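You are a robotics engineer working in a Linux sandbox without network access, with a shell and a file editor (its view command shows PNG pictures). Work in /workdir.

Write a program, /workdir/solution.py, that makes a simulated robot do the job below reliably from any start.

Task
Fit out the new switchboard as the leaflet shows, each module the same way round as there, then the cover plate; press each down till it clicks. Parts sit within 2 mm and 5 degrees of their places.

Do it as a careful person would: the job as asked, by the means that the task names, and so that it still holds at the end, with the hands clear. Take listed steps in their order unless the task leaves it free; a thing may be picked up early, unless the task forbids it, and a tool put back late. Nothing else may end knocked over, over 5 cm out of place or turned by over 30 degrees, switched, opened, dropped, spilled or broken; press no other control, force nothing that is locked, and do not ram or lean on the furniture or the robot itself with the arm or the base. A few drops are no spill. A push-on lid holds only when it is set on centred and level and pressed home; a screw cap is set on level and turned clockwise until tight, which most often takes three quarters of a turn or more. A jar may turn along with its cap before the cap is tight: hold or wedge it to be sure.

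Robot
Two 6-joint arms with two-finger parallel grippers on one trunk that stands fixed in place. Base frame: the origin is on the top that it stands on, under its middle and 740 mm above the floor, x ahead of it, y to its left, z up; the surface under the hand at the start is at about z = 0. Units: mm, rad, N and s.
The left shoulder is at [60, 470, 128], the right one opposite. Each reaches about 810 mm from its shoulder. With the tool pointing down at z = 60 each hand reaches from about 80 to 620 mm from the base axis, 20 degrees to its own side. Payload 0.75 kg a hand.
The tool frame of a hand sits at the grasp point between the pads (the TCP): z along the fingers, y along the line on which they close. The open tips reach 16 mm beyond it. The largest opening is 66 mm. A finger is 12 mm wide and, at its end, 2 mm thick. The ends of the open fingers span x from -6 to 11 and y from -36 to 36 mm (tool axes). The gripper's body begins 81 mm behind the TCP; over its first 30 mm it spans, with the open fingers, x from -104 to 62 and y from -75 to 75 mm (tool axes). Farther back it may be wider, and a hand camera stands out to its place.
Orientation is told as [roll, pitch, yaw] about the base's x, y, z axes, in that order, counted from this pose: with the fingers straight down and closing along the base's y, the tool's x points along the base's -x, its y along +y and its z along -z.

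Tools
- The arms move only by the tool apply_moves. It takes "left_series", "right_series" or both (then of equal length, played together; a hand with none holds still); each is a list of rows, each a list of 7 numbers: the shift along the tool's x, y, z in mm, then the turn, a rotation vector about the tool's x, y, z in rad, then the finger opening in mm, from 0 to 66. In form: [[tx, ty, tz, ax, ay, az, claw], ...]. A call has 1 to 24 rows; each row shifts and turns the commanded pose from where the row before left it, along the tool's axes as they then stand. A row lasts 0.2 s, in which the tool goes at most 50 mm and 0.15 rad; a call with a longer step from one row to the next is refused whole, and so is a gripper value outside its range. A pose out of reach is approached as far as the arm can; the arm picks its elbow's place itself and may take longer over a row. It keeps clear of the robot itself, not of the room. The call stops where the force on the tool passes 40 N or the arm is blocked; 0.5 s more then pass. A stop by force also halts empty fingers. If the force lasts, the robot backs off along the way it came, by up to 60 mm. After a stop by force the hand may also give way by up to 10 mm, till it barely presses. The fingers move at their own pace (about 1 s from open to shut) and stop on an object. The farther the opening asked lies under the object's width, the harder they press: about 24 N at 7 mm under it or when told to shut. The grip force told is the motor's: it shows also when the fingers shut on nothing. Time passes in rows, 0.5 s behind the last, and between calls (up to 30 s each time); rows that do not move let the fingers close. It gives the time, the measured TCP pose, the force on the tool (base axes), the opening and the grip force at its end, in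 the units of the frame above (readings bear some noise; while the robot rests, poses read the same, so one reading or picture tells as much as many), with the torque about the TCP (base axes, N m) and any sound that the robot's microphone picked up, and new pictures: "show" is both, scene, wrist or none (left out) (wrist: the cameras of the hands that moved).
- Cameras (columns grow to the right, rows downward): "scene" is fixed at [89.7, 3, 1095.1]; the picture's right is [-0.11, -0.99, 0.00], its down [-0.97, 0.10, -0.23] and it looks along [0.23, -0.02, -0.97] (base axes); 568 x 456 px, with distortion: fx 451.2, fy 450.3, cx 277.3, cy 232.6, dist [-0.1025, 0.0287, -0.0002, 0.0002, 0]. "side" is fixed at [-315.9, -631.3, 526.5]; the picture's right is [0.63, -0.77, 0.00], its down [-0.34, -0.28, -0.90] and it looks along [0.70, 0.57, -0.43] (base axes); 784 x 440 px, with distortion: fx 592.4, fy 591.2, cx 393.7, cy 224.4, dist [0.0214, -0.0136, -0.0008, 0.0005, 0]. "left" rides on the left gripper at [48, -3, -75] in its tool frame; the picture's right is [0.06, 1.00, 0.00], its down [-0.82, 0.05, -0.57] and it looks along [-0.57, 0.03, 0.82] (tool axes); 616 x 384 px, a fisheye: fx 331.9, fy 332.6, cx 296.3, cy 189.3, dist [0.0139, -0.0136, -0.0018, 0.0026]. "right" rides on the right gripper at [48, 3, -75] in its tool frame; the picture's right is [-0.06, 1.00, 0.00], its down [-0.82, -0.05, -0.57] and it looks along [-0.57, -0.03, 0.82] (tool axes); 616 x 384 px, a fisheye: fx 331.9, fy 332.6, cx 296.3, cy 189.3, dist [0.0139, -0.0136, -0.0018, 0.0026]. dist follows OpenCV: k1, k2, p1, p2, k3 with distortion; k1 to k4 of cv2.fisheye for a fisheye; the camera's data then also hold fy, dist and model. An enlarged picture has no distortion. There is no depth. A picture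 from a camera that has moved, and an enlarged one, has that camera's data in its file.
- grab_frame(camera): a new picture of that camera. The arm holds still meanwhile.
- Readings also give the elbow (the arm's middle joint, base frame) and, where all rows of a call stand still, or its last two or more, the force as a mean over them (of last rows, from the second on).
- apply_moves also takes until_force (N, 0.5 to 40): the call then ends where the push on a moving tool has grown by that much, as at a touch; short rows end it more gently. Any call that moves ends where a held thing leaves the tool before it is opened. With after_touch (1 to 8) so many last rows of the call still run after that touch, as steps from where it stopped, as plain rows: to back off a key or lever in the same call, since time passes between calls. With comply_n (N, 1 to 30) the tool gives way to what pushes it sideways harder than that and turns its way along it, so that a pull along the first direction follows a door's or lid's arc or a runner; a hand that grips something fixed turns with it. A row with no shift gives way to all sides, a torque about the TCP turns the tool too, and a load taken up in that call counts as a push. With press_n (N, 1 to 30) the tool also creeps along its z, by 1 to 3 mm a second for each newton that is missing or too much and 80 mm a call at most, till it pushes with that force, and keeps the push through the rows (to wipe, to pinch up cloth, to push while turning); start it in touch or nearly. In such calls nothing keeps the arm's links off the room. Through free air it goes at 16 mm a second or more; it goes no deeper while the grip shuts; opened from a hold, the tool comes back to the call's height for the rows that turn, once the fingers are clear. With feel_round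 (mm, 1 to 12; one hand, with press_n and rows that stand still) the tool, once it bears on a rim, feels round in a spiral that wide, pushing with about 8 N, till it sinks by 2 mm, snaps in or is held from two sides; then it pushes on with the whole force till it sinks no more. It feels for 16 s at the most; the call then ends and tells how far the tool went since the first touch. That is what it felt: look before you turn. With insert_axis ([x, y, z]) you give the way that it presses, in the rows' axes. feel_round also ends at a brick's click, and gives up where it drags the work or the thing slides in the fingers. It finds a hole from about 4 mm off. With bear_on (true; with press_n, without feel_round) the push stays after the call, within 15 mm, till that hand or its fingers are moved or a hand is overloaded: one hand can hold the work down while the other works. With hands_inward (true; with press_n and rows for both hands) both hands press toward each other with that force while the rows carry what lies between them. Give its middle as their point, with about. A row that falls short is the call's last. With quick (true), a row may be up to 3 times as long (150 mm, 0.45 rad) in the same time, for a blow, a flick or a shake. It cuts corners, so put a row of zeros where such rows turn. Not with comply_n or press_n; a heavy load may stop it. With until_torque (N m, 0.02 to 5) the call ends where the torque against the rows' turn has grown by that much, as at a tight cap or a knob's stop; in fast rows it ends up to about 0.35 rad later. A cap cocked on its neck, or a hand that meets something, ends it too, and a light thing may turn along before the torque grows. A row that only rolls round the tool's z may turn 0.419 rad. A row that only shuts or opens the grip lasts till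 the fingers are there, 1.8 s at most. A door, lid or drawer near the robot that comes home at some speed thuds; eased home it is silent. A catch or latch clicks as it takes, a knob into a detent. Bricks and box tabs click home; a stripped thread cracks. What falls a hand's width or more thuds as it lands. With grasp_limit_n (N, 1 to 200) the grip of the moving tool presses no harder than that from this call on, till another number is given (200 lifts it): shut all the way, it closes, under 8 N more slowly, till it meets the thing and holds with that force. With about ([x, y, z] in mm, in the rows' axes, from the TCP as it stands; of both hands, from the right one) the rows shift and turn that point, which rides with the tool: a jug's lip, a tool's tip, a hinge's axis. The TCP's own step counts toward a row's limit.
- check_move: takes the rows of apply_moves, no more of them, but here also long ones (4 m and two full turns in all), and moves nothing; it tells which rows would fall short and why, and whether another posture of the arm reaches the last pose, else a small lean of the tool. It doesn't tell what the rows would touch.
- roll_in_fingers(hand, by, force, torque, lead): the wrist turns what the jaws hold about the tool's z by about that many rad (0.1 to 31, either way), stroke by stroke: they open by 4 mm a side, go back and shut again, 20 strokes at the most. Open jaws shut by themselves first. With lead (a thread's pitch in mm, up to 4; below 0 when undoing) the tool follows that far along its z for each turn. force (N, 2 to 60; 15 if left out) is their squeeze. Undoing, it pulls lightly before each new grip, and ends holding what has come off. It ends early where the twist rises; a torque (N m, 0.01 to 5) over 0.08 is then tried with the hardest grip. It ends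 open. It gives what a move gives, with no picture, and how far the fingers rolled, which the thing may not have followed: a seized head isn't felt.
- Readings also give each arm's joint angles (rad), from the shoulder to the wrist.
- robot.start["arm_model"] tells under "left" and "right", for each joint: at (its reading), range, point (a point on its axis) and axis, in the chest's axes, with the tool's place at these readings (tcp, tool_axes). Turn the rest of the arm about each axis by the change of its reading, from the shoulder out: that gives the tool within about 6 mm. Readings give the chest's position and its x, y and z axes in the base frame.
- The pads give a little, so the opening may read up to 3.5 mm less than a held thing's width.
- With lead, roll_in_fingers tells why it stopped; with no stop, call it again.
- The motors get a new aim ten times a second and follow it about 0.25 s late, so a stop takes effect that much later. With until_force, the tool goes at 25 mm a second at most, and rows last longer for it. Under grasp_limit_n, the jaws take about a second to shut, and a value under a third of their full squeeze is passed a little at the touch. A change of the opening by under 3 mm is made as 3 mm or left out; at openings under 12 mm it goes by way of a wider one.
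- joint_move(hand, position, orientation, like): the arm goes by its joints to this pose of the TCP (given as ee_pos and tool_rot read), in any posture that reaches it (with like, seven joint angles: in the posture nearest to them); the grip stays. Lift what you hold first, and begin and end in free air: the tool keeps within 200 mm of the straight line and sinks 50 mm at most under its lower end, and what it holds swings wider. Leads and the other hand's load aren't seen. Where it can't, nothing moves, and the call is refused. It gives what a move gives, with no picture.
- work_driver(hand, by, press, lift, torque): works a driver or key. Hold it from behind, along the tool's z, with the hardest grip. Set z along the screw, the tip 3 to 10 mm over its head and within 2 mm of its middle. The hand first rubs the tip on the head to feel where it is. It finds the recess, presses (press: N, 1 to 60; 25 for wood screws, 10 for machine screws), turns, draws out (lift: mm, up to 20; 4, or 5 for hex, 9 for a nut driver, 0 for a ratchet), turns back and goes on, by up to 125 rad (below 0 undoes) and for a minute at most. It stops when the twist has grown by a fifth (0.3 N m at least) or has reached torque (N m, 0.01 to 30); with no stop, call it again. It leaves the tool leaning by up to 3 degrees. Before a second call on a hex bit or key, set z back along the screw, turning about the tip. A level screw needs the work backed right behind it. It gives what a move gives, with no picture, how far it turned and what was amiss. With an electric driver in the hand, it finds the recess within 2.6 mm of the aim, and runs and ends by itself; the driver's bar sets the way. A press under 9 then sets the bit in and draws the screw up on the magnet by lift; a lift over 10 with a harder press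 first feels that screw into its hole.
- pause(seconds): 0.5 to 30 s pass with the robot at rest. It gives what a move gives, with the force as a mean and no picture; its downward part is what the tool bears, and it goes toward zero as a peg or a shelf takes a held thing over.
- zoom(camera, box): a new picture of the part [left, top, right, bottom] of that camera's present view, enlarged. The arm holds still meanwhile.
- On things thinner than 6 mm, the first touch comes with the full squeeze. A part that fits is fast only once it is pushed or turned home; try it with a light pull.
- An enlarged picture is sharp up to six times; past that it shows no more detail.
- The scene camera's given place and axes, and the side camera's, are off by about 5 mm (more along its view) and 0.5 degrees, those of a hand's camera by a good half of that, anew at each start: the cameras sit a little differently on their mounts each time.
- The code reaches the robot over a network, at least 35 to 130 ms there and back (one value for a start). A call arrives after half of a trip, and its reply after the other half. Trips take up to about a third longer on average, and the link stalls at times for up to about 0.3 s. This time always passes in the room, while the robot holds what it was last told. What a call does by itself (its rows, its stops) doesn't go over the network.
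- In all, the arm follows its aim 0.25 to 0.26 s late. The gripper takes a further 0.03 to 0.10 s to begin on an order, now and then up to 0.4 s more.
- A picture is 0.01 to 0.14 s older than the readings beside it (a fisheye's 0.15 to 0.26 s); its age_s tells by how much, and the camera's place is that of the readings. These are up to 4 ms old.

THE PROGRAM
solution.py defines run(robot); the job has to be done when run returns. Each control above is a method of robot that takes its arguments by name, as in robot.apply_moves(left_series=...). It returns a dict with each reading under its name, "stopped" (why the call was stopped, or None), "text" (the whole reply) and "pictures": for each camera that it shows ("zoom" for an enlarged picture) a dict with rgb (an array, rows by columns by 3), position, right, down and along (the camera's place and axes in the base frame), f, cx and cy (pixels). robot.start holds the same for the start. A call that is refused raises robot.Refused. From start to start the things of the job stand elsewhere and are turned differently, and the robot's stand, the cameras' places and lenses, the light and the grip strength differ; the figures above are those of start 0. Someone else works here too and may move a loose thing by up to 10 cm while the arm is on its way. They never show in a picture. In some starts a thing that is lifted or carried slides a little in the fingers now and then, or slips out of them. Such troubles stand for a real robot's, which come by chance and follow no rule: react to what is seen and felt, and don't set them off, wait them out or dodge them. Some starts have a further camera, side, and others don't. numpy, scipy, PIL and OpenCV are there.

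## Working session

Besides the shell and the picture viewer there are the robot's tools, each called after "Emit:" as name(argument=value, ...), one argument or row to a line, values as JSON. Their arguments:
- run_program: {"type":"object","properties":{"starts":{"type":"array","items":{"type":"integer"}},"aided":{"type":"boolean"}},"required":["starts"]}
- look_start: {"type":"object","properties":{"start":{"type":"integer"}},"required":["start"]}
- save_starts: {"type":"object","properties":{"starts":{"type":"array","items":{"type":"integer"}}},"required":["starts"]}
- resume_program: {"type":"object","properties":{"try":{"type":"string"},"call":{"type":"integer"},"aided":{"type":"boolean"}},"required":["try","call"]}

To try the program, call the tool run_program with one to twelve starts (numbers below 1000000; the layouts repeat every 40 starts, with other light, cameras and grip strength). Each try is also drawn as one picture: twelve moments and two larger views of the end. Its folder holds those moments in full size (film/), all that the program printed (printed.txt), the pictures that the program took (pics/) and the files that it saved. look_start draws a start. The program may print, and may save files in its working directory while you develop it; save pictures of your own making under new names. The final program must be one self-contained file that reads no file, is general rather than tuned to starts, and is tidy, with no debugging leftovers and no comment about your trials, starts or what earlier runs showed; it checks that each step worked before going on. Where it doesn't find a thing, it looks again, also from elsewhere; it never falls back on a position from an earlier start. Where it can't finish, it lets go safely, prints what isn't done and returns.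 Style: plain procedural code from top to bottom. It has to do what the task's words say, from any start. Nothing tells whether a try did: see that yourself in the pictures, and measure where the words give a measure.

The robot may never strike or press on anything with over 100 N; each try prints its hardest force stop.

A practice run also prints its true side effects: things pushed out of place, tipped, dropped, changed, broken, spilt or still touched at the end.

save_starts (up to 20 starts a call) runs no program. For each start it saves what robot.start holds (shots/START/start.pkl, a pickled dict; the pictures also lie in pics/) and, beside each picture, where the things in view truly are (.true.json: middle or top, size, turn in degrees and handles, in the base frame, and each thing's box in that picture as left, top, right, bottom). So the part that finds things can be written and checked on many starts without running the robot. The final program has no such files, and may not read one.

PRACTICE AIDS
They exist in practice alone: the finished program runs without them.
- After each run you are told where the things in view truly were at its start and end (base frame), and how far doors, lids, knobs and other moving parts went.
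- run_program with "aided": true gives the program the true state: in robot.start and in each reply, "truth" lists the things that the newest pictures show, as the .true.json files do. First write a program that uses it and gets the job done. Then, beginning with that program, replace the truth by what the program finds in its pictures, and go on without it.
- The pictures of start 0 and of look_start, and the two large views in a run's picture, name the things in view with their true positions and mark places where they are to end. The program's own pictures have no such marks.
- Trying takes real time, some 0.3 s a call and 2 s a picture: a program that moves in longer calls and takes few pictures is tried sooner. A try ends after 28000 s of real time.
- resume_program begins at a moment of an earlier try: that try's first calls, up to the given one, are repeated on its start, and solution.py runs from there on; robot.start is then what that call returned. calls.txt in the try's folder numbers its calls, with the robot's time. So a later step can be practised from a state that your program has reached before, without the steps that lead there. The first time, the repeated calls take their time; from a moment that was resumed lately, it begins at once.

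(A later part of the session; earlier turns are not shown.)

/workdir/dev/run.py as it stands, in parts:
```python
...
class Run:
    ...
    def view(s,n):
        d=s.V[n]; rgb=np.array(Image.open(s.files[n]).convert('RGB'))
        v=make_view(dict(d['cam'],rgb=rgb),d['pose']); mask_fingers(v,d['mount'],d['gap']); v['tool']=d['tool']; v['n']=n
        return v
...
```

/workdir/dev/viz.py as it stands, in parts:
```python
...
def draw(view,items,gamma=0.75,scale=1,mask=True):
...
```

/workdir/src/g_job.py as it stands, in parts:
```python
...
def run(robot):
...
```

Emit:
run_program(
  starts=[0,1,2,12],
  aided=true,
)

```text
start 0: the program crashed; ended at 231 s after 161 calls; force stops 0; side effects: none; picture: runs/024_start0/film.png
truly, at the start (base frame, mm): switchboard box middle [333.0, -13.0, 24.0], turned -88.0 degrees; white switch module middle [407.0, 405.0, 20.0], turned -87.0 degrees; white switch module middle [329.0, 239.0, 20.0], turned -87.0 degrees; white switch module middle [412.0, 299.0, 20.0], turned -87.0 degrees; white switch module middle [321.0, 400.0, 20.0], turned -87.0 degrees; fan regulator module middle [332.0, 180.0, 24.0], turned -87.0 degrees; pilot lamp module middle [409.0, 352.0, 19.0], turned -87.0 degrees; red switch module middle [326.0, 294.0, 20.0], turned -87.0 degrees; socket module middle [418.0, 184.0, 18.0], turned -87.0 degrees; charger module middle [415.0, 244.0, 18.0], turned -87.0 degrees; blank module middle [323.0, 347.0, 18.0], turned -87.0 degrees; cover plate middle [293.0, -314.0, 17.0], turned -12.0 degrees; cover tray middle [369.0, -347.0, 9.0], turned -112.0 degrees; module tray middle [369.0, 288.0, 6.0], turned -87.0 degrees; folded yellow baby t-shirt middle [270.0, -755.0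, 30.0], turned -89.0 degrees; folded yellow baby t-shirt middle [278.0, -752.0, 10.0], turned -91.0 degrees
truly, at the end (base frame, mm): switchboard box middle [333.0, -13.0, 24.0], turned -88.0 degrees; white switch module middle [407.0, 405.0, 20.0], turned -87.0 degrees; white switch module middle [329.0, 246.0, 20.0], turned -98.0 degrees; white switch module middle [435.0, 283.0, 18.0], turned 121.0 degrees; white switch module middle [321.0, 400.0, 20.0], turned -87.0 degrees; fan regulator module middle [307.0, 214.0, 24.0], turned -8.0 degrees; pilot lamp module middle [409.0, 352.0, 19.0], turned -87.0 degrees; red switch module middle [369.0, 308.0, 18.0], turned 108.0 degrees; socket module middle [531.0, 236.0, 14.0], turned -58.0 degrees; charger module middle [416.0, 232.0, 15.0], turned -91.0 degrees; blank module middle [323.0, 347.0, 18.0], turned -87.0 degrees; cover plate middle [293.0, -314.0, 17.0], turned -12.0 degrees; cover tray middle [369.0, -347.0, 9.0], turned -112.0 degrees; module tray middle [369.0, 288.0, 6.0], turned -87.0 degrees; folded yellow baby t-shirt middle [270.0, -755.0, 30.0], turned -89.0 degrees; folded yellow baby t-shirt middle [278.0, -752.0, 10.0], turned -91.0 degrees
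Traceback (most recent call last):
  File "solution.py", line 1429, in run
    try: _run(TR.robot)
         ~~~~^^^^^^^^^^
  File "solution.py", line 1351, in run
    missing = do_job(left, right)
  File "solution.py", line 1456, in do_job
    at = topple(left, step, rng.uniform(0.6, 0.9), rng.uniform(70, 110), cross, rng.uniform(-0.7, 0.7))
  File "solution.py", line 1436, in topple
    grip = best_grip(arm, pose, pose, CROSS_GRIPS[:2] if cross else GRIPS[:2])[1]
           ~~~~~~~~~^^^^^^^^^^^^^^^^^^^^^^^^^^^^^^^^^^^^^^^^^^^^^^^^^^^^^^^^^^
  File "solution.py", line 844, in best_grip
    return min(((strain(arm, source, grip) + strain(arm, target, grip), grip) for grip in grips),
  File "solution.py", line 844, in <genexpr>
    return min(((strain(arm, source, grip) + strain(arm, target, grip), grip) for grip in grips),
                 ~~~~~~^^^^^^^^^^^^^^^^^^^
  File "solution.py", line 830, in strain
    tool = lifted(pose, 22) @ grip
           ~~~~~~^^^^^^^^^^
  File "solution.py", line 825, in lifted
    return pose @ frame((0, 0, height))
           ~~~~~^~~~~~~~~~~~~~~~~~~~~~~
ValueError: matmul: Input operand 0 does not have enough dimensions (has 0, gufunc core with signature (n?,k),(k,m?)->(n?,m?) requires 1)

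start 1: the program ran to its end; ended at 163 s after 137 calls; force stops 0; side effects: none; picture: runs/024_start1/film.png
truly, at the start (base frame, mm): switchboard box middle [296.0, -33.0, 24.0], turned -168.0 degrees; white switch module middle [421.0, 380.0, 20.0], turned -93.0 degrees; white switch module middle [327.0, 224.0, 20.0], turned -93.0 degrees; white switch module middle [416.0, 274.0, 20.0], turned -93.0 degrees; white switch module middle [335.0, 385.0, 20.0], turned -93.0 degrees; fan regulator module middle [324.0, 164.0, 24.0], turned -93.0 degrees; pilot lamp module middle [418.0, 327.0, 19.0], turned -93.0 degrees; red switch module middle [330.0, 279.0, 20.0], turned -93.0 degrees; socket module middle [410.0, 160.0, 18.0], turned -93.0 degrees; charger module middle [413.0, 219.0, 18.0], turned -93.0 degrees; blank module middle [332.0, 332.0, 18.0], turned -93.0 degrees; cover plate middle [427.0, -418.0, 21.0], turned 160.0 degrees; cover tray middle [338.0, -374.0, 9.0], turned -66.0 degrees; module tray middle [372.0, 268.0, 6.0], turned -93.0 degrees; folded yellow baby t-shirt middle [270.0, -755.0, 30.0], turned -89.0 degrees; folded yellow baby t-shirt middle [278.0, -752.0, 10.0], turned -91.0 degrees
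truly, at the end (base frame, mm): switchboard box middle [296.0, -33.0, 24.0], turned -168.0 degrees; white switch module middle [421.0, 380.0, 20.0], turned -93.0 degrees; white switch module middle [299.0, 241.0, 19.0], turned 14.0 degrees; white switch module middle [424.0, 275.0, 20.0], turned -87.0 degrees; white switch module middle [335.0, 385.0, 20.0], turned -93.0 degrees; fan regulator module middle [298.0, 185.0, 24.0], turned -101.0 degrees; pilot lamp module middle [418.0, 327.0, 19.0], turned -93.0 degrees; red switch module middle [383.0, 268.0, 15.0], turned 5.0 degrees; socket module middle [342.0, 181.0, 29.0], turned 169.0 degrees; charger module middle [410.0, 227.0, 18.0], turned -66.0 degrees; blank module middle [332.0, 332.0, 18.0], turned -93.0 degrees; cover plate middle [427.0, -418.0, 21.0], turned 160.0 degrees; cover tray middle [338.0, -374.0, 9.0], turned -66.0 degrees; module tray middle [372.0, 268.0, 6.0], turned -93.0 degrees; folded yellow baby t-shirt middle [270.0, -755.0, 30.0], turned -89.0 degrees; folded yellow baby t-shirt middle [278.0, -752.0, 10.0], turned -91.0 degrees

start 2: the program ran to its end; ended at 173 s after 133 calls; force stops 0; side effects: none; picture: runs/024_start2/film.png
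truly, at the start (base frame, mm): switchboard box middle [237.0, -29.0, 24.0], turned 43.0 degrees; white switch module middle [432.0, 405.0, 20.0], turned -95.0 degrees; white switch module middle [332.0, 252.0, 20.0], turned -95.0 degrees; white switch module middle [423.0, 300.0, 20.0], turned -95.0 degrees; white switch module middle [346.0, 413.0, 20.0], turned -95.0 degrees; fan regulator module middle [327.0, 192.0, 24.0], turned -95.0 degrees; pilot lamp module middle [427.0, 352.0, 19.0], turned -95.0 degrees; red switch module middle [337.0, 307.0, 20.0], turned -95.0 degrees; socket module middle [413.0, 185.0, 18.0], turned -95.0 degrees; charger module middle [418.0, 245.0, 18.0], turned -95.0 degrees; blank module middle [342.0, 360.0, 18.0], turned -95.0 degrees; cover plate middle [329.0, -404.0, 19.0], turned 30.0 degrees; cover tray middle [336.0, -351.0, 9.0], turned -74.0 degrees; module tray middle [379.0, 294.0, 6.0], turned -95.0 degrees; folded yellow baby t-shirt middle [270.0, -755.0, 30.0], turned -89.0 degrees; folded yellow baby t-shirt middle [278.0, -752.0, 10.0], turned -91.0 degrees
truly, at the end (base frame, mm): switchboard box middle [237.0, -29.0, 24.0], turned 43.0 degrees; white switch module middle [432.0, 405.0, 20.0], turned -95.0 degrees; white switch module middle [331.0, 247.0, 20.0], turned -106.0 degrees; white switch module middle [412.0, 290.0, 15.0], turned 178.0 degrees; white switch module middle [346.0, 413.0, 20.0], turned -95.0 degrees; fan regulator module middle [326.0, 188.0, 26.0], turned -167.0 degrees; pilot lamp module middle [427.0, 352.0, 19.0], turned -95.0 degrees; red switch module middle [365.0, 263.0, 18.0], turned 67.0 degrees; socket module middle [376.0, 180.0, 18.0], turned -31.0 degrees; charger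 module middle [401.0, 213.0, 27.0], turned 78.0 degrees; blank module middle [342.0, 360.0, 18.0], turned -95.0 degrees; cover plate middle [329.0, -404.0, 19.0], turned 30.0 degrees; cover tray middle [336.0, -351.0, 9.0], turned -74.0 degrees; module tray middle [379.0, 294.0, 6.0], turned -95.0 degrees; folded yellow baby t-shirt middle [270.0, -755.0, 30.0], turned -89.0 degrees; folded yellow baby t-shirt middle [278.0, -752.0, 10.0], turned -91.0 degrees

start 12: the program ran to its end; ended at 179 s after 136 calls; force stops 0; side effects: none; picture: runs/024_start12/film.png
truly, at the start (base frame, mm): switchboard box middle [195.0, 25.0, 24.0], turned 103.0 degrees; white switch module middle [313.0, 435.0, 20.0], turned -90.0 degrees; white switch module middle [227.0, 274.0, 20.0], turned -90.0 degrees; white switch module middle [313.0, 329.0, 20.0], turned -90.0 degrees; white switch module middle [227.0, 435.0, 20.0], turned -90.0 degrees; fan regulator module middle [227.0, 214.0, 24.0], turned -90.0 degrees; pilot lamp module middle [313.0, 382.0, 19.0], turned -90.0 degrees; red switch module middle [227.0, 329.0, 20.0], turned -90.0 degrees; socket module middle [313.0, 214.0, 18.0], turned -90.0 degrees; charger module middle [313.0, 274.0, 18.0], turned -90.0 degrees; blank module middle [227.0, 382.0, 18.0], turned -90.0 degrees; cover plate middle [260.0, -344.0, 21.0], turned -28.0 degrees; module tray middle [270.0, 320.0, 6.0], turned -90.0 degrees; cover tray middle [264.0, -278.0, 9.0], turned -78.0 degrees; folded yellow baby t-shirt middle [170.0, -705.0, 30.0], turned -89.0 degrees; folded yellow baby t-shirt middle [178.0, -702.0, 10.0], turned -91.0 degrees
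truly, at the end (base frame, mm): switchboard box middle [195.0, 25.0, 24.0], turned 103.0 degrees; white switch module middle [313.0, 435.0, 20.0], turned -90.0 degrees; white switch module middle [224.0, 268.0, 20.0], turned -108.0 degrees; white switch module middle [339.0, 297.0, 15.0], turned -47.0 degrees; white switch module middle [227.0, 435.0, 20.0], turned -90.0 degrees; fan regulator module middle [206.0, 231.0, 24.0], turned -128.0 degrees; pilot lamp module middle [313.0, 382.0, 19.0], turned -90.0 degrees; red switch module middle [241.0, 291.0, 15.0], turned -107.0 degrees; socket module middle [286.0, 237.0, 18.0], turned -129.0 degrees; charger module middle [280.0, 287.0, 26.0], turned -28.0 degrees; blank module middle [227.0, 382.0, 18.0], turned -90.0 degrees; cover plate middle [260.0, -344.0, 21.0], turned -28.0 degrees; module tray middle [270.0, 320.0, 6.0], turned -90.0 degrees; cover tray middle [264.0, -278.0, 9.0], turned -78.0 degrees; folded yellow baby t-shirt middle [170.0, -705.0, 30.0], turned -89.0 degrees; folded yellow baby t-shirt middle [178.0, -702.0, 10.0], turned -91.0 degrees
```

```bash
cd /workdir && grep -h "CLOSE\|OVER" runs/024_start{1,2,12,0}/trace.txt | tr '\n' ';'; python3 -W ignore - <<'EOF'
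exec(open('/workdir/dev/run.py').read())
import re
ims=[]
for s in (1,2,12):
    R=Run(f'/workdir/runs/024_start{s}'); t=open(R.path+'/trace.txt').read()
    ns=[int(m) for m in re.findall(r'CLOSE .* (\d+)',t)]; ov=[int(m) for m in re.findall(r'OVER (\d+)',t)]
    ims.append(np.hstack([draw(R.view(n),[],mask=False) for n in (ns[-1],ov[1])]))
cv2.imwrite('v/a.png',np.vstack(ims))
EOF
```

```text
#41 CLOSE 4 True 41;#60 CLOSE 7 False 60;#82 CLOSE 0 False 82;#104 CLOSE 6 False 104;#126 CLOSE 8 False 126;#129 OVER 129;#132 OVER 132;#135 OVER 135;#35 CLOSE 4 True 35;#58 CLOSE 7 False 58;#77 CLOSE 0 False 77;#97 CLOSE 6 False 97;#122 CLOSE 8 False 122;#125 OVER 125;#128 OVER 128;#131 OVER 131;#38 CLOSE 4 True 38;#60 CLOSE 7 True 60;#80 CLOSE 0 False 80;#102 CLOSE 6 False 102;#125 CLOSE 8 False 125;#128 OVER 128;#131 OVER 131;#134 OVER 134;#38 CLOSE 4 False 38;#57 CLOSE 7 False 57;#76 CLOSE 0 False 76;#95 CLOSE 6 False 95;
```

View /workdir/v/a.png

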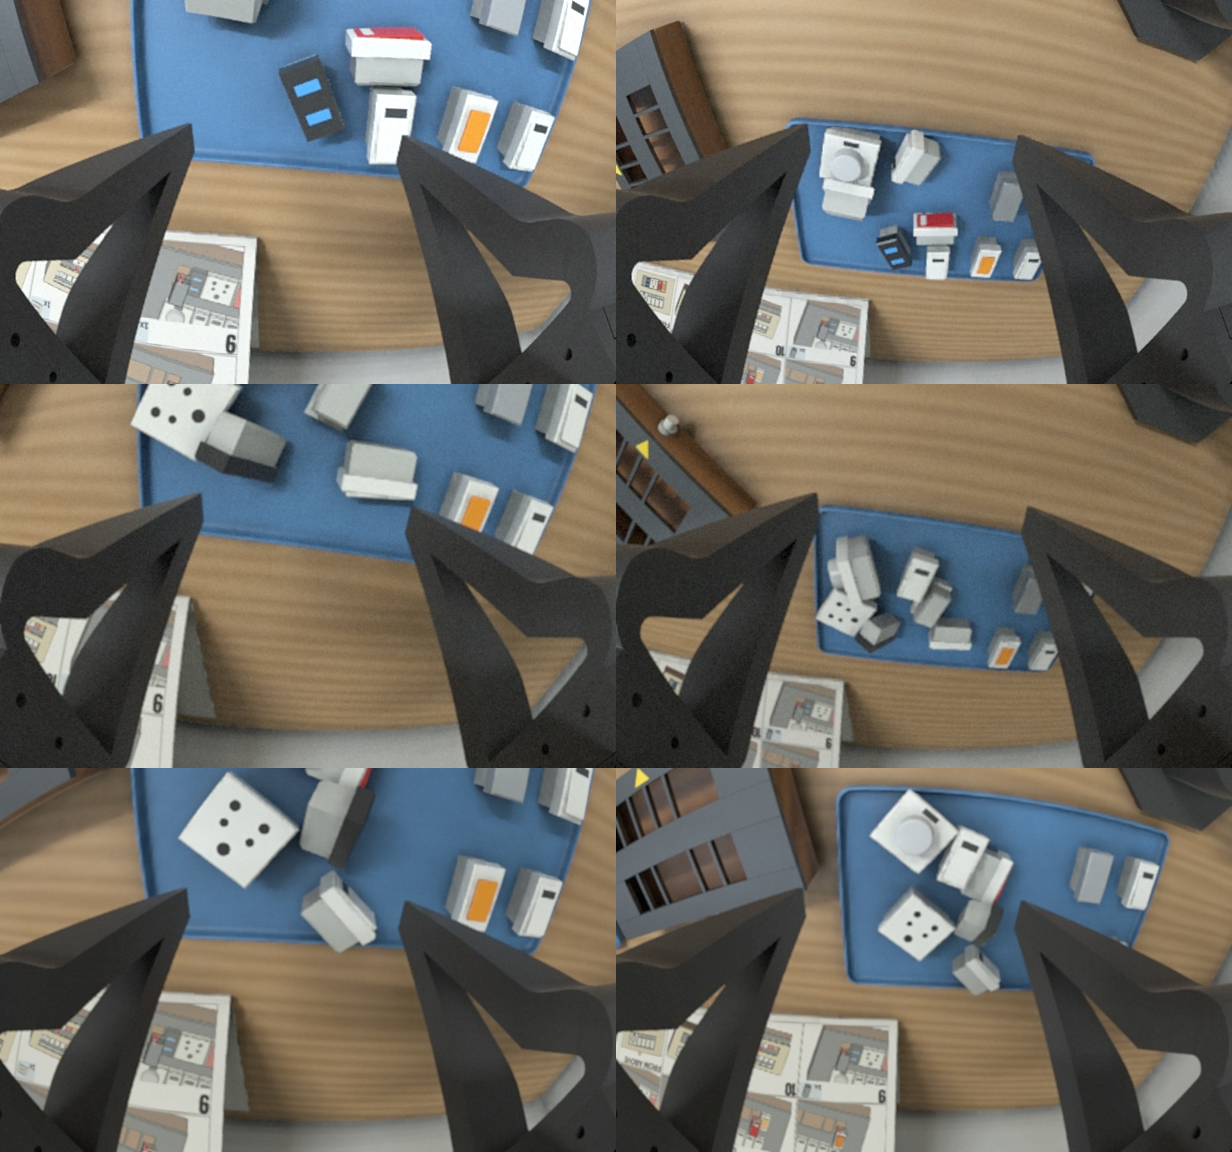

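```bash
cd /workdir && cat build.sh && wc -l src/*.py && ./build.sh dev/hooks.py dev/trace.py && wc -l solution.py
```

```text
#!/bin/sh
# build.sh [extra files]: solution.py = src/*.py + extras
cd /workdir; cat src/*.py "$@" > solution.py; python3 -m py_compile solution.py
   97 src/a_geom.py
  179 src/b_shapes.py
  225 src/c_vision.py
  168 src/d_motion.py
  139 src/e_finding.py
  190 src/f_handling.py
  363 src/g_job.py
 1361 total
1430 solution.py
```

```bash
cd /workdir && cat src/a_geom.py src/b_shapes.py src/c_vision.py
```

```text
import itertools
from types import SimpleNamespace

import cv2
import numpy as np
from scipy.linalg import block_diag
from scipy.optimize import least_squares
from scipy.spatial.transform import Rotation

# ---------------------------------------------------------------- geometry

UP = np.array([0.0, 0.0, 1.0])
DOWN_AXES = np.diag([-1.0, 1.0, -1.0])


def turn(vector):
    return cv2.Rodrigues(np.asarray(vector, float))[0]


def turn_vector(matrix):
    return Rotation.from_matrix(matrix).as_rotvec()


def frame(position=(0, 0, 0), axes=None):
    pose = np.eye(4)
    pose[:3, 3] = position
    if axes is not None:
        pose[:3, :3] = axes
    return pose


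def flat(x, y, z, yaw=0.0):
    return frame((x, y, z), turn((0, 0, yaw)))


def nudge(six):
    return frame(six[:3], turn(six[3:]))


def inverse(pose):
    return frame(-pose[:3, :3].T @ pose[:3, 3], pose[:3, :3].T)


def apply(pose, points):
    return np.asarray(points, float) @ pose[:3, :3].T + pose[:3, 3]


def as_six(pose):
    return np.r_[pose[:3, 3], turn_vector(pose[:3, :3])]


def yaw_of(pose):
    return np.arctan2(pose[1, 0] - pose[0, 1], pose[0, 0] + pose[1, 1])


def tilt_of(pose):
    return np.arccos(np.clip(pose[2, 2], -1, 1))


def wrap(angle):
    return (angle + np.pi) % (2 * np.pi) - np.pi


def shifted(pose, shift):
    return frame(pose[:3, 3] + shift, pose[:3, :3])


def norm(vector):
    return float(np.linalg.norm(vector))


def stated_camera(picture):
    u, _, v = np.linalg.svd(np.c_[picture["right"], picture["down"], picture["along"]])
    return frame(picture["position"], u @ v)


def project(picture, points):
    """Pixels of points that are given in the camera's frame."""
    x, y, z = points[..., 0], points[..., 1], points[..., 2]
    k = picture.get("dist")
    if picture.get("model") == "fisheye":
        radius = np.hypot(x, y) + 1e-9
        angle = np.minimum(np.arctan2(radius, z), 1.5)
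        a2 = angle * angle
        scale = angle * (1 + a2 * (k[0] + a2 * (k[1] + a2 * (k[2] + a2 * k[3])))) / radius
        a, b = x * scale, y * scale
    else:
        a, b = x / np.maximum(z, 1e-3), y / np.maximum(z, 1e-3)
        if k is not None:
            r2 = np.minimum(a * a + b * b, 1.2)
            scale = 1 + r2 * (k[0] + r2 * (k[1] + r2 * k[4]))
            a, b = (a * scale + 2 * k[2] * a * b + k[3] * (r2 + 2 * a * a),
                    b * scale + 2 * k[3] * a * b + k[2] * (r2 + 2 * b * b))
    return np.stack([picture["cx"] + picture["f"] * a,
                     picture["cy"] + picture.get("fy", picture["f"]) * b], -1)


# ---------------------------------------------------------------- the parts
# A shape holds points on its edges, solid blocks that hide what is behind them, and
# coloured spots. An edge with a tone is higher in that mix of red, green and blue on
# its inner side; an edge without one takes any contrast.

BOX_TOP = 47.0
TRAY_FLOOR = 4.0
BODY = 18.0
CAP = 10.0
PITCH = 23.5
ROW = 33.0
COVER_THICK = 8.0
WIDE = ("fan", "socket")
SYMMETRIC = ("pilot", "charger", "blank")

# The leaflet's steps: kind and middle of its slot, with the box's triangle toward +y.
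LEAFLET = [("white", -2.5 * PITCH, ROW), ("white", -1.5 * PITCH, ROW),
           ("white", -0.5 * PITCH, ROW), ("white", 0.5 * PITCH, ROW), ("fan", 2 * PITCH, ROW),
           ("pilot", -2.5 * PITCH, -ROW), ("red", -1.5 * PITCH, -ROW), ("socket", 0.0, -ROW),
           ("charger", 1.5 * PITCH, -ROW), ("blank", 2.5 * PITCH, -ROW)]

ANY = (0.0, 0.0, 0.0)
DARKER = (-0.58, -0.58, -0.58)
LIGHTER = (0.58, 0.58, 0.58)
SLATE = (-0.5, 0.0, 1.3)


def line(a, b, inward=UP, tone=ANY, weight=1.0, step=2.0):
    a, b = np.array(a, float), np.array(b, float)
    length = norm(b - a)
    trim = min(1.5, 0.25 * length)
    places = np.linspace(trim, length - trim, max(2, int(length / step)))
    along = (b - a) / length
    return [np.r_[a + along * s, along, inward, tone, weight] for s in places]


def outline(x0, x1, y0, y1, z, tone=ANY, weight=1.0, hole=False, step=2.0):
    corners = np.array([(x0, y0, z), (x1, y0, z), (x1, y1, z), (x0, y1, z)], float)
    inward = np.array([(0, 1, 0), (-1, 0, 0), (0, -1, 0), (1, 0, 0)]) * (-1 if hole else 1)
    return sum((line(corners[i], corners[(i + 1) % 4], inward[i], tone, weight, step)
                for i in range(4)), [])


def circle(x, y, z, radius, tone=ANY, weight=1.0):
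    edges = []
    for angle in np.linspace(0, 2 * np.pi, max(8, int(3 * radius)), endpoint=False):
        out = np.array([np.cos(angle), np.sin(angle), 0])
        edges.append(np.r_[(x, y, z) + radius * out, np.cross(UP, out), -out, tone, weight])
    return edges


def uprights(half_x, half_y, z0, z1):
    return sum((line((x * half_x, y * half_y, z0), (x * half_x, y * half_y, z1), (-x, -y, 0))
                for x in (-1, 1) for y in (-1, 1)), [])


def block(half_x, half_y, z0, z1, x=0.0, y=0.0):
    return [(x - half_x, y - half_y, z0), (x + half_x, y + half_y, z1)]


def spots(colour, xs, ys, z):
    return [(colour, x, y, z) for x in xs for y in ys]


def shape(edges, blocks=(), coloured=()):
    return {"edges": np.array(edges), "blocks": np.array(blocks, float).reshape(-1, 2, 3),
            "colours": [spot[0] for spot in coloured],
            "spots": np.array([spot[1:] for spot in coloured], float).reshape(-1, 3)}


def half_width(kind):
    return 23.25 if kind in WIDE else 11.5


def module_shape(kind):
    """Origin: middle of the cap's underside. The mark of a switch is toward -y."""
    w = half_width(kind)
    edges = (outline(-w, w, -22, 22, 8.9) + outline(-w, w, -22, 22, 0) + uprights(w, 22, 0, 8.9)
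             + outline(1.7 - w, w - 1.7, -19, 19, -16.3) + uprights(w - 1.7, 19, -16.3, 0))
    blocks = [block(w, 22, 0, 8.9), block(w - 1.2, 20.8, 0, CAP), block(w - 1.7, 19, -16.3, 0)]
    rim = spots("white", (-4, 4), (-19.8, 19.8), CAP)
    if kind == "white":
        edges += outline(-6.6, 6.6, -15, -9.4, 11.3, DARKER, step=1.2)
        blocks.append(block(8.5, 9, CAP, 12.6, y=9))
        coloured = spots("black", (-4, 0, 4), (-12.2,), 11.3) + spots("white", (-4, 4), (-3, 4, 12), 12)
    elif kind == "red":
        edges += outline(-6.6, 6.6, -15, -9.4, 11.3, (0, 0.7, 0.7), step=1.2)
        blocks.append(block(8.5, 9, CAP, 12.6, y=9))
        coloured = spots("white", (-4, 0, 4), (-12.2,), 11.3) + spots("red", (-4, 4), (-3, 4, 12), 12)
    elif kind == "pilot":
        edges += outline(-7.1, 7.1, -14.15, 14.15, 10.2, (0, 0, -1), 0.3)
        blocks.append(block(7, 14, CAP, 12))
        coloured = rim + spots("orange", (-3, 3), (-9, 0, 9), 12.4)
    elif kind == "charger":
        edges += outline(-6.6, 6.6, 6, 12, 10.3, (0, 0.5, 0.9), step=1.2)
        edges += outline(-6.6, 6.6, -12, -6, 10.3, (0, 0.5, 0.9), step=1.2)
        coloured = spots("blue", (-3, 3), (-9, 9), 10.3) + spots("black", (-4, 4), (-17, 0, 17), CAP)
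    elif kind == "socket":
        holes = [(0, 11, 3.8), (-8.5, -0.7, 2.4), (8.5, -0.7, 2.4), (-9.5, -11.2, 3), (9.5, -11.2, 3)]
        edges += sum((circle(x, y, 10.15, radius, DARKER) for x, y, radius in holes), [])
        coloured = ([("black", x, y, CAP) for x, y, _ in holes] + spots("white", (-17, 17), (-17, 0, 17), CAP)
                    + spots("white", (-9.5, 9.5), (11,), CAP) + spots("white", (0,), (-11, 0), CAP))
    elif kind == "fan":
        edges += outline(-6.6, 6.6, -19.75, -15.25, 10.15, DARKER, step=1.2)
        blocks += [block(13.7, 7, CAP, 21), block(7, 13.7, CAP, 21), block(11, 11, CAP, 21)]
        coloured = (spots("black", (-4, 0, 4), (-17.5,), CAP) + spots("white", (-18, 18), (-17, 17), CAP)
                    + spots("white", (0,), (18,), CAP) + spots("white", (-6, 6), (-6, 6), 21))
    else:
        coloured = spots("grey", (-4, 0, 4), (-12.2, 0, 12.2), CAP)
    return shape(edges, blocks, coloured)


MODULES = {kind: module_shape(kind) for kind, _, _ in LEAFLET}


def box_shape(filled=0):
    """Origin: middle of the top. The first `filled` slots hold their modules."""
    edges = outline(-112.5, 112.5, -73.5, 73.5, 0, (-0.7, 0, 0.7), step=3)
    corners = np.array([(-9, 55.5, 0.2), (9, 55.5, 0.2), (0, 70.2, 0.2)])
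    for i in range(3):
        a, b = corners[i], corners[(i + 1) % 3]
        edges += line(a, b, np.cross(UP, b - a) / norm(b - a), (0.7, 0.7, 0))
    blocks = [block(112.5, 73.5, -BOX_TOP, 0)]
    coloured = (spots("yellow", (-3, 0, 3), (58, 60), 0) + spots("slate", (-95, -50, 50, 95), (-63, 0, 63), 0)
                + spots("slate", (0,), (-63, 0), 0) + spots("slate", (-90, 90), (-33, 33), 0))
    for step, (kind, x, y) in enumerate(LEAFLET):
        if step >= filled:
            w = half_width(kind) - 1.3
            edges += outline(x - w, x + w, y - 19.5, y + 19.5, 0, SLATE, hole=True)
            continue
        part = MODULES[kind]
        top = part["edges"][part["edges"][:, 2] > 8]
        edges += list((top + np.r_[x, y, np.zeros(11)]) * np.r_[np.ones(12), 0.4])
        blocks += list(part["blocks"] + (x, y, 0))
    return shape(edges, blocks, coloured)


BOXES = [box_shape(filled) for filled in range(len(LEAFLET) + 1)]
WINDOW_X, WINDOW_NEAR, WINDOW_FAR = 70.85, 10.4, 55.6


def cover_shape():
    """Origin: middle of the underside. It is the same either way round."""
    edges = outline(-112.35, 112.35, -73.5, 73.5, COVER_THICK, LIGHTER, step=3)
    edges = [edge for edge in edges if abs(edge[0]) < 107 or abs(edge[1]) < 68]
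    blocks = [block(112.5, WINDOW_NEAR, 0, COVER_THICK - 0.5)]
    for side in (-1, 1):
        y0, y1 = sorted((side * WINDOW_NEAR, side * WINDOW_FAR))
        edges += outline(-WINDOW_X, WINDOW_X, y0, y1, COVER_THICK, LIGHTER, hole=True, step=2.5)
        blocks.append(block(112.5, (73.5 - WINDOW_FAR) / 2, 0, COVER_THICK - 0.5, y=side * (73.5 + WINDOW_FAR) / 2))
        blocks.append(block((112.5 - WINDOW_X) / 2, 73.5, 0, COVER_THICK - 0.5, x=side * (112.5 + WINDOW_X) / 2))
    coloured = (spots("cream", (-92, -45, 0, 45, 92), (-65, 0, 65), COVER_THICK)
                + spots("cream", (-92, 92), (-33, 33), COVER_THICK))
    return shape(edges, blocks, coloured)


COVER = cover_shape()

# A finger's outline in the tool's frame, with y counted from its pad.
TIP = np.array([2.9, 0.0, 16.6])
FINGER_EDGES = np.array([[(7.3, 0.0, 17.0), (-1.45, -0.2, 16.4)], [(-1.45, -0.2, 16.4), (-22.0, 5.5, -41.0)],
                         [(7.9, 3.1, 16.8), (15.8, 17.7, -20.5)]])
FINGER_OUTLINE = np.array([(-42, 11, -96), (-1.45, -0.2, 16.4), (7.3, 0, 17), (7.9, 3.1, 16.8), (14, 14.4, -12),
                           (25, 7, -35), (27, 45, -35), (35, 90, -60), (10, 60, -100)], float)


def finger_points(points, side, gap):
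    return (points + (0, gap / 2, 0)) * (1, side, 1)


def fingers_shape(gap):
    edges = []
    for side in (-1, 1):
        for ends, step in zip(FINGER_EDGES, (0.8, 2.5, 2.0)):
            a, b = finger_points(ends, side, gap)
            edges += line(a, b, finger_points(np.array([0, 8.0, -10]), side, gap) - a, DARKER, step=step)
    return shape(edges)


# ---------------------------------------------------------------- seeing
# A view is a picture with "pose" (its camera in the base frame, as well as that is
# known), "pixels" (its colours as floats) and "free" (1 where no finger is in the way).

GLOW = 0.25


def make_view(picture, pose=None):
    view = dict(picture)
    view["pose"] = stated_camera(picture) if pose is None else pose
    view["pixels"] = picture["rgb"].astype(np.float32)
    view["free"] = np.ones(picture["rgb"].shape[:2], np.uint8)
    return view


def mask_fingers(view, mount, gap):
    steps = np.linspace(0, 1, 8)[None, :, None]
    ring = FINGER_OUTLINE[:, None] * (1 - steps) + np.roll(FINGER_OUTLINE, -1, 0)[:, None] * steps
    for side in (-1, 1):
        pixels = project(view, apply(inverse(mount), finger_points(ring.reshape(-1, 3), side, gap)))
        polygon = [np.clip(pixels, -5000, 5000).round().astype(np.int32)]
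        cv2.fillPoly(view["free"], polygon, 0)
        cv2.polylines(view["free"], polygon, True, 0, int(view["f"] / 45))


def sample(image, pixels):
    pixels = pixels.astype(np.float32).reshape(len(pixels), -1, 2)
    return cv2.remap(image, pixels[..., 0], pixels[..., 1], cv2.INTER_LINEAR)


def hidden(points, eye, blocks, margin):
    """Which points lie behind one of the blocks, each grown by the margin."""
    if not len(blocks) or not len(points):
        return np.zeros(len(points), bool)
    ray = (eye - points + 1e-9)[:, None]
    a = (blocks[None, :, 0] - margin - points[:, None]) / ray
    b = (blocks[None, :, 1] + margin - points[:, None]) / ray
    enter, leave = np.minimum(a, b).max(2), np.maximum(a, b).min(2)
    return ((leave > np.maximum(enter, 0)) & (enter < 1)).any(1)


def in_sight(view, part, pose, points, others=()):
    """Which of a part's points the view shows. Others: (shape, pose) that may be in front."""
    world = apply(pose, points)
    local = apply(inverse(view["pose"]), world)
    pixels = project(view, local)
    height, width = view["free"].shape
    seen = (local[:, 2] > 10) & (pixels > 3).all(1) & (pixels < (width - 4, height - 4)).all(1)
    seen[seen] = view["free"][pixels[seen, 1].astype(int), pixels[seen, 0].astype(int)] > 0
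    eye = view["pose"][:3, 3]
    seen &= ~hidden(points, apply(inverse(pose), eye), part["blocks"], -0.12)
    for other, place in others:
        back = inverse(place)
        seen &= ~hidden(apply(back, world), apply(back, eye), other["blocks"], 1.2)
    return seen


def find_edges(view, part, pose, reach, others=()):
    """Looks up to `reach` pixels across each edge in sight for the picture's own edge. Also
    tells to which side, and how strongly, the light bleeds over it."""
    edges = part["edges"][in_sight(view, part, pose, part["edges"][:, :3], others)]
    if not len(edges):
        return edges, np.zeros((0, 2)), np.zeros((0, 2)), np.zeros(0), np.zeros(0)
    to_camera = inverse(view["pose"]) @ pose
    pixels = project(view, apply(to_camera, edges[:, :3]))
    along = project(view, apply(to_camera, edges[:, :3] + 0.1 * edges[:, 3:6])) - pixels
    along /= np.linalg.norm(along, axis=1, keepdims=True) + 1e-9
    across = along[:, ::-1] * (1, -1)
    inner = project(view, apply(to_camera, edges[:, :3] + 0.01 * edges[:, 6:9])) - pixels
    across *= np.where((inner * across).sum(1) < 0, -1, 1)[:, None]
    offsets = np.arange(-reach - 1.5, reach + 1.51, 0.5)
    grid = pixels[:, None] + across[:, None] * offsets[None, :, None]
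    profile = sum(sample(view["pixels"], grid + k * along[:, None]) for k in (-1.8, -0.6, 0.6, 1.8)) / 4
    slope = profile[:, 4:] - profile[:, :-4]
    offsets = offsets[2:-2]
    toned = edges[:, 9:12].any(1)[:, None]
    strength = np.where(toned, (slope * edges[:, None, 9:12]).sum(2), np.linalg.norm(slope, axis=2))
    strength *= sample(view["free"], grid[:, 2:-2]) > 0
    middle = strength[:, 1:-1]
    peak = (middle >= strength[:, :-2]) & (middle > strength[:, 2:]) & (middle > 0)
    merit = peak * np.sqrt(np.abs(middle)) * np.exp(-0.5 * (offsets[1:-1] / reach) ** 2)
    index, rows = merit.argmax(1) + 1, np.arange(len(edges))
    before, best, after = (strength[rows, index + k] for k in (-1, 0, 1))
    offset = offsets[index] + 0.25 * (before - after) / np.minimum(before - 2 * best + after, -1e-6)
    floor = 2.5 + 0.025 * profile.mean((1, 2))
    trust = np.clip((best / floor - 1) / 1.5, 0, 1) * (merit.max(1) > 0)
    outer, inner = (profile[rows, np.clip(index + k, 0, profile.shape[1] - 1)] for k in (-3, 7))
    bright, step = np.maximum(outer, inner), (outer - inner).mean(1)
    bleed = step / (bright.mean(1) + 5) + 2 * np.clip(step / 40, -1, 1) * np.clip((bright - 240) / 12, 0, 1).mean(1)
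    return edges, pixels + across * np.where(trust > 0, offset, 0)[:, None], across, trust, bleed


def fit(view, part, guess, spread, reaches=(8, 4, 2.5, 2), others=(), start=None, axes=None):
    """Fits a part's edges to the view. Spread: how far (mm and rad, along the part's or the
    given axes) it may be from the guess. Gives the pose, how many edge points were matched,
    and which share that is of those in sight, of all, and of the toned ones in sight."""
    pose, glow = guess if start is None else start, GLOW
    basis = np.eye(3) if axes is None else guess[:3, :3].T @ axes
    basis = block_diag(basis, basis, 1)
    prior = basis @ np.diag(1 / np.square([*spread, 0.1])) @ basis.T
    for reach in reaches:
        edges, targets, across, trust, bleed = find_edges(view, part, pose, reach, others)
        points, scale = edges[:, :3], 0.25 * reach
        for _ in range(4):
            to_camera = inverse(view["pose"]) @ pose
            pixels = project(view, apply(to_camera, points))
            error = ((targets - pixels) * across).sum(1) - glow * bleed
            pull = np.stack([((project(view, apply(to_camera, points + 0.01 * axis)) - pixels)
                              * across).sum(1) / 0.01 for axis in np.eye(3)], 1)
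            jacobian = np.c_[pull, np.cross(points, pull), bleed]
            weight = trust * edges[:, 12] / (1 + (error / scale) ** 2) ** 2 / (2 * scale) ** 2
            slope = jacobian.T @ (weight * error) - prior @ np.r_[as_six(inverse(guess) @ pose), glow - GLOW]
            change = np.linalg.solve(prior + jacobian.T @ (jacobian * weight[:, None]), slope)
            pose, glow = pose @ nudge(change[:6]), glow + change[6]
    matched, toned = trust * (np.abs(error) < 1.0), edges[:, 9:12].any(1)
    wanted = max(toned.sum(), 0.5 * part["edges"][:, 9:12].any(1).sum())
    return {"pose": pose, "count": matched.sum(), "share": matched.sum() / max(len(edges), 1),
            "seen": matched.sum() / len(part["edges"]), "marks": matched[toned].sum() / wanted if wanted else 1.0}


def colour_likeness(pixels, colour):
    """From 0 to 1: how much each pixel looks like the named colour, in light or shade."""
    red, green, blue = (pixels[..., k] + 4.0 for k in range(3))
    warm, lime, light = np.log(red / blue), np.log(green * green / (red * blue)) / 2, green

    def within(value, low, high, soft):
        return np.clip(np.minimum(value - low, high - value) / soft + 1, 0, 1)

    warm_range, lime_range, light_range = COLOURS[colour]
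    return (within(warm, *warm_range, 0.12) * within(lime, *lime_range, 0.08)
            * within(np.log(light), *np.log(light_range), 0.3))


# Ranges of log(red / blue), of green's excess over both, and of green itself.
COLOURS = {"white": ((-0.22, 0.18), (-0.05, 0.07), (115, 270)),
           "grey": ((-0.3, 0.08), (-0.05, 0.06), (70, 215)),
           "black": ((-0.4, 0.25), (-0.08, 0.1), (4, 100)),
           "slate": ((-0.38, 0.05), (-0.05, 0.09), (28, 125)),
           "cream": ((-0.04, 0.32), (0.02, 0.16), (115, 270)),
           "red": ((0.9, 4), (-2, -0.3), (4, 100)),
           "orange": ((1.0, 4), (0.05, 2), (55, 200)),
           "yellow": ((0.6, 4), (0.25, 2), (65, 270)),
           "blue": ((-2.5, -0.6), (0.0, 0.7), (75, 200))}


def colour_match(view, part, pose, others=()):
    """How well the poorer spots in sight show their colour, for the worst of the part's colours."""
    values = {}
    seen = in_sight(view, part, pose, part["spots"] + (0, 0, 0.8), others)
    pixels = sample(view["pixels"], project(view, apply(inverse(view["pose"]) @ pose, part["spots"])))[:, 0]
    for colour, pixel, visible in zip(part["colours"], pixels, seen):
        if visible:
            values.setdefault(colour, []).append(colour_likeness(pixel, colour))
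    return min((float(np.mean(sorted(each)[:1 + len(each) // 3])) for each in values.values()), default=0.0)


def top_view(view, pose, half, cell):
    """The view laid onto the plane z = 0 of the pose, and where that is covered."""
    x, y = np.meshgrid(np.arange(-half[0], half[0] + 0.1, cell), np.arange(-half[1], half[1] + 0.1, cell))
    local = apply(inverse(view["pose"]) @ pose, np.stack([x, y, 0 * x], -1))
    pixels = project(view, local)
    blur = 0.4 * cell * view["f"] / norm(view["pose"][:3, 3] - pose[:3, 3])
    image = cv2.GaussianBlur(view["pixels"], (0, 0), blur) if blur > 0.5 else view["pixels"]
    covered = (sample(view["free"].astype(np.float32), pixels) > 0.99) & (local[..., 2] > 10)
    return sample(image, pixels), cv2.erode(covered.astype(np.uint8), np.ones((3, 3), np.uint8))


def search(view, part, guess, level, span, yaws, cell, count=3):
    """Slides and turns the part's top, which is `level` above its origin, over the view:
    up to `span` (mm) along the guess's x and y and by each of the yaws. Gives the best poses."""
    edges = part["edges"][np.abs(part["edges"][:, 2] - level) < 2]
    size = int(np.ceil(np.linalg.norm(edges[:, :2], axis=1).max() / cell)) + 2
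    cells = np.ceil(np.array(span) / cell) + size
    image, covered = top_view(view, guess @ frame((0, 0, level)), cells * cell, cell)
    gx, gy = (cv2.Sobel(np.sqrt(image), cv2.CV_32F, *order) for order in ((1, 0), (0, 1)))
    xx, yy, xy = (gx * gx).sum(2), (gy * gy).sum(2), (gx * gy).sum(2)
    maps = [value / (xx + yy + 12) * covered for value in (xx - yy, 2 * xy)]
    colours = sorted(set(part["colours"]))
    maps += [(colour_likeness(image, colour) - 0.3) * covered for colour in colours]
    shape_2d = [cv2.getOptimalDFTSize(n) for n in image.shape[:2]]
    spectra = [np.fft.rfft2(cv2.GaussianBlur(m.astype(np.float32), (0, 0), 0.8), shape_2d) for m in maps]
    rows, columns = image.shape[0] - 2 * size, image.shape[1] - 2 * size
    best, best_yaw = np.full((rows, columns), -9.0), np.zeros((rows, columns))
    for yaw in yaws:
        axes = turn((0, 0, yaw))[:2, :2]
        angle = 2 * (np.arctan2(edges[:, 4], edges[:, 3]) + np.pi / 2 + yaw)
        marks = [(edges[:, :2], np.cos(angle) / len(edges)), (edges[:, :2], np.sin(angle) / len(edges))]
        for colour in colours:
            points = part["spots"][[name == colour for name in part["colours"]], :2]
            marks.append((points, 0.5 / len(points) / len(colours)))
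        total = 0
        for spectrum, (points, values) in zip(spectra, marks):
            template = np.zeros((2 * size + 1, 2 * size + 1), np.float32)
            index = np.round(points @ axes.T / cell).astype(int) + size
            np.add.at(template, (index[:, 1], index[:, 0]), values)
            total = total + spectrum * np.conj(np.fft.rfft2(template, shape_2d))
        score = np.fft.irfft2(total, shape_2d)[:rows, :columns]
        best_yaw[score > best] = yaw
        best = np.maximum(best, score)
    poses = []
    for _ in range(count):
        row, column = np.unravel_index(best.argmax(), best.shape)
        x, y = (np.array([column, row]) + size - cells) * cell
        poses.append(guess @ flat(x, y, 0, best_yaw[row, column]))
        cv2.circle(best, (int(column), int(row)), 4, -9.0, -1)
    return poses


ALL_ROUND = np.radians(np.arange(0, 360, 6))
LOOSE = [10, 10, 12, 0.08, 0.08, 0.15]


def find(view, part, guess, level, span, yaws, count=3, others=(), spread=LOOSE):
    """The likeliest poses of a part near the guess, each fitted and rated, the best first."""
    size = np.abs(part["edges"][:, :2]).max()
    results = []
    for pose in search(view, part, guess, level, span, yaws, 1.4 if size < 50 else 2.5, count):
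        pixel = norm(pose[:3, 3] - view["pose"][:3, 3]) / view["f"]
        reach = np.clip(0.07 * size / pixel, 4, 14)
        result = fit(view, part, pose, spread, (reach, reach / 2, 2.5, 2), others)
        result["colour"] = colour_match(view, part, result["pose"], others)
        results.append(result)
    return sorted(results, key=lambda result: -result["share"] - result["colour"])
```

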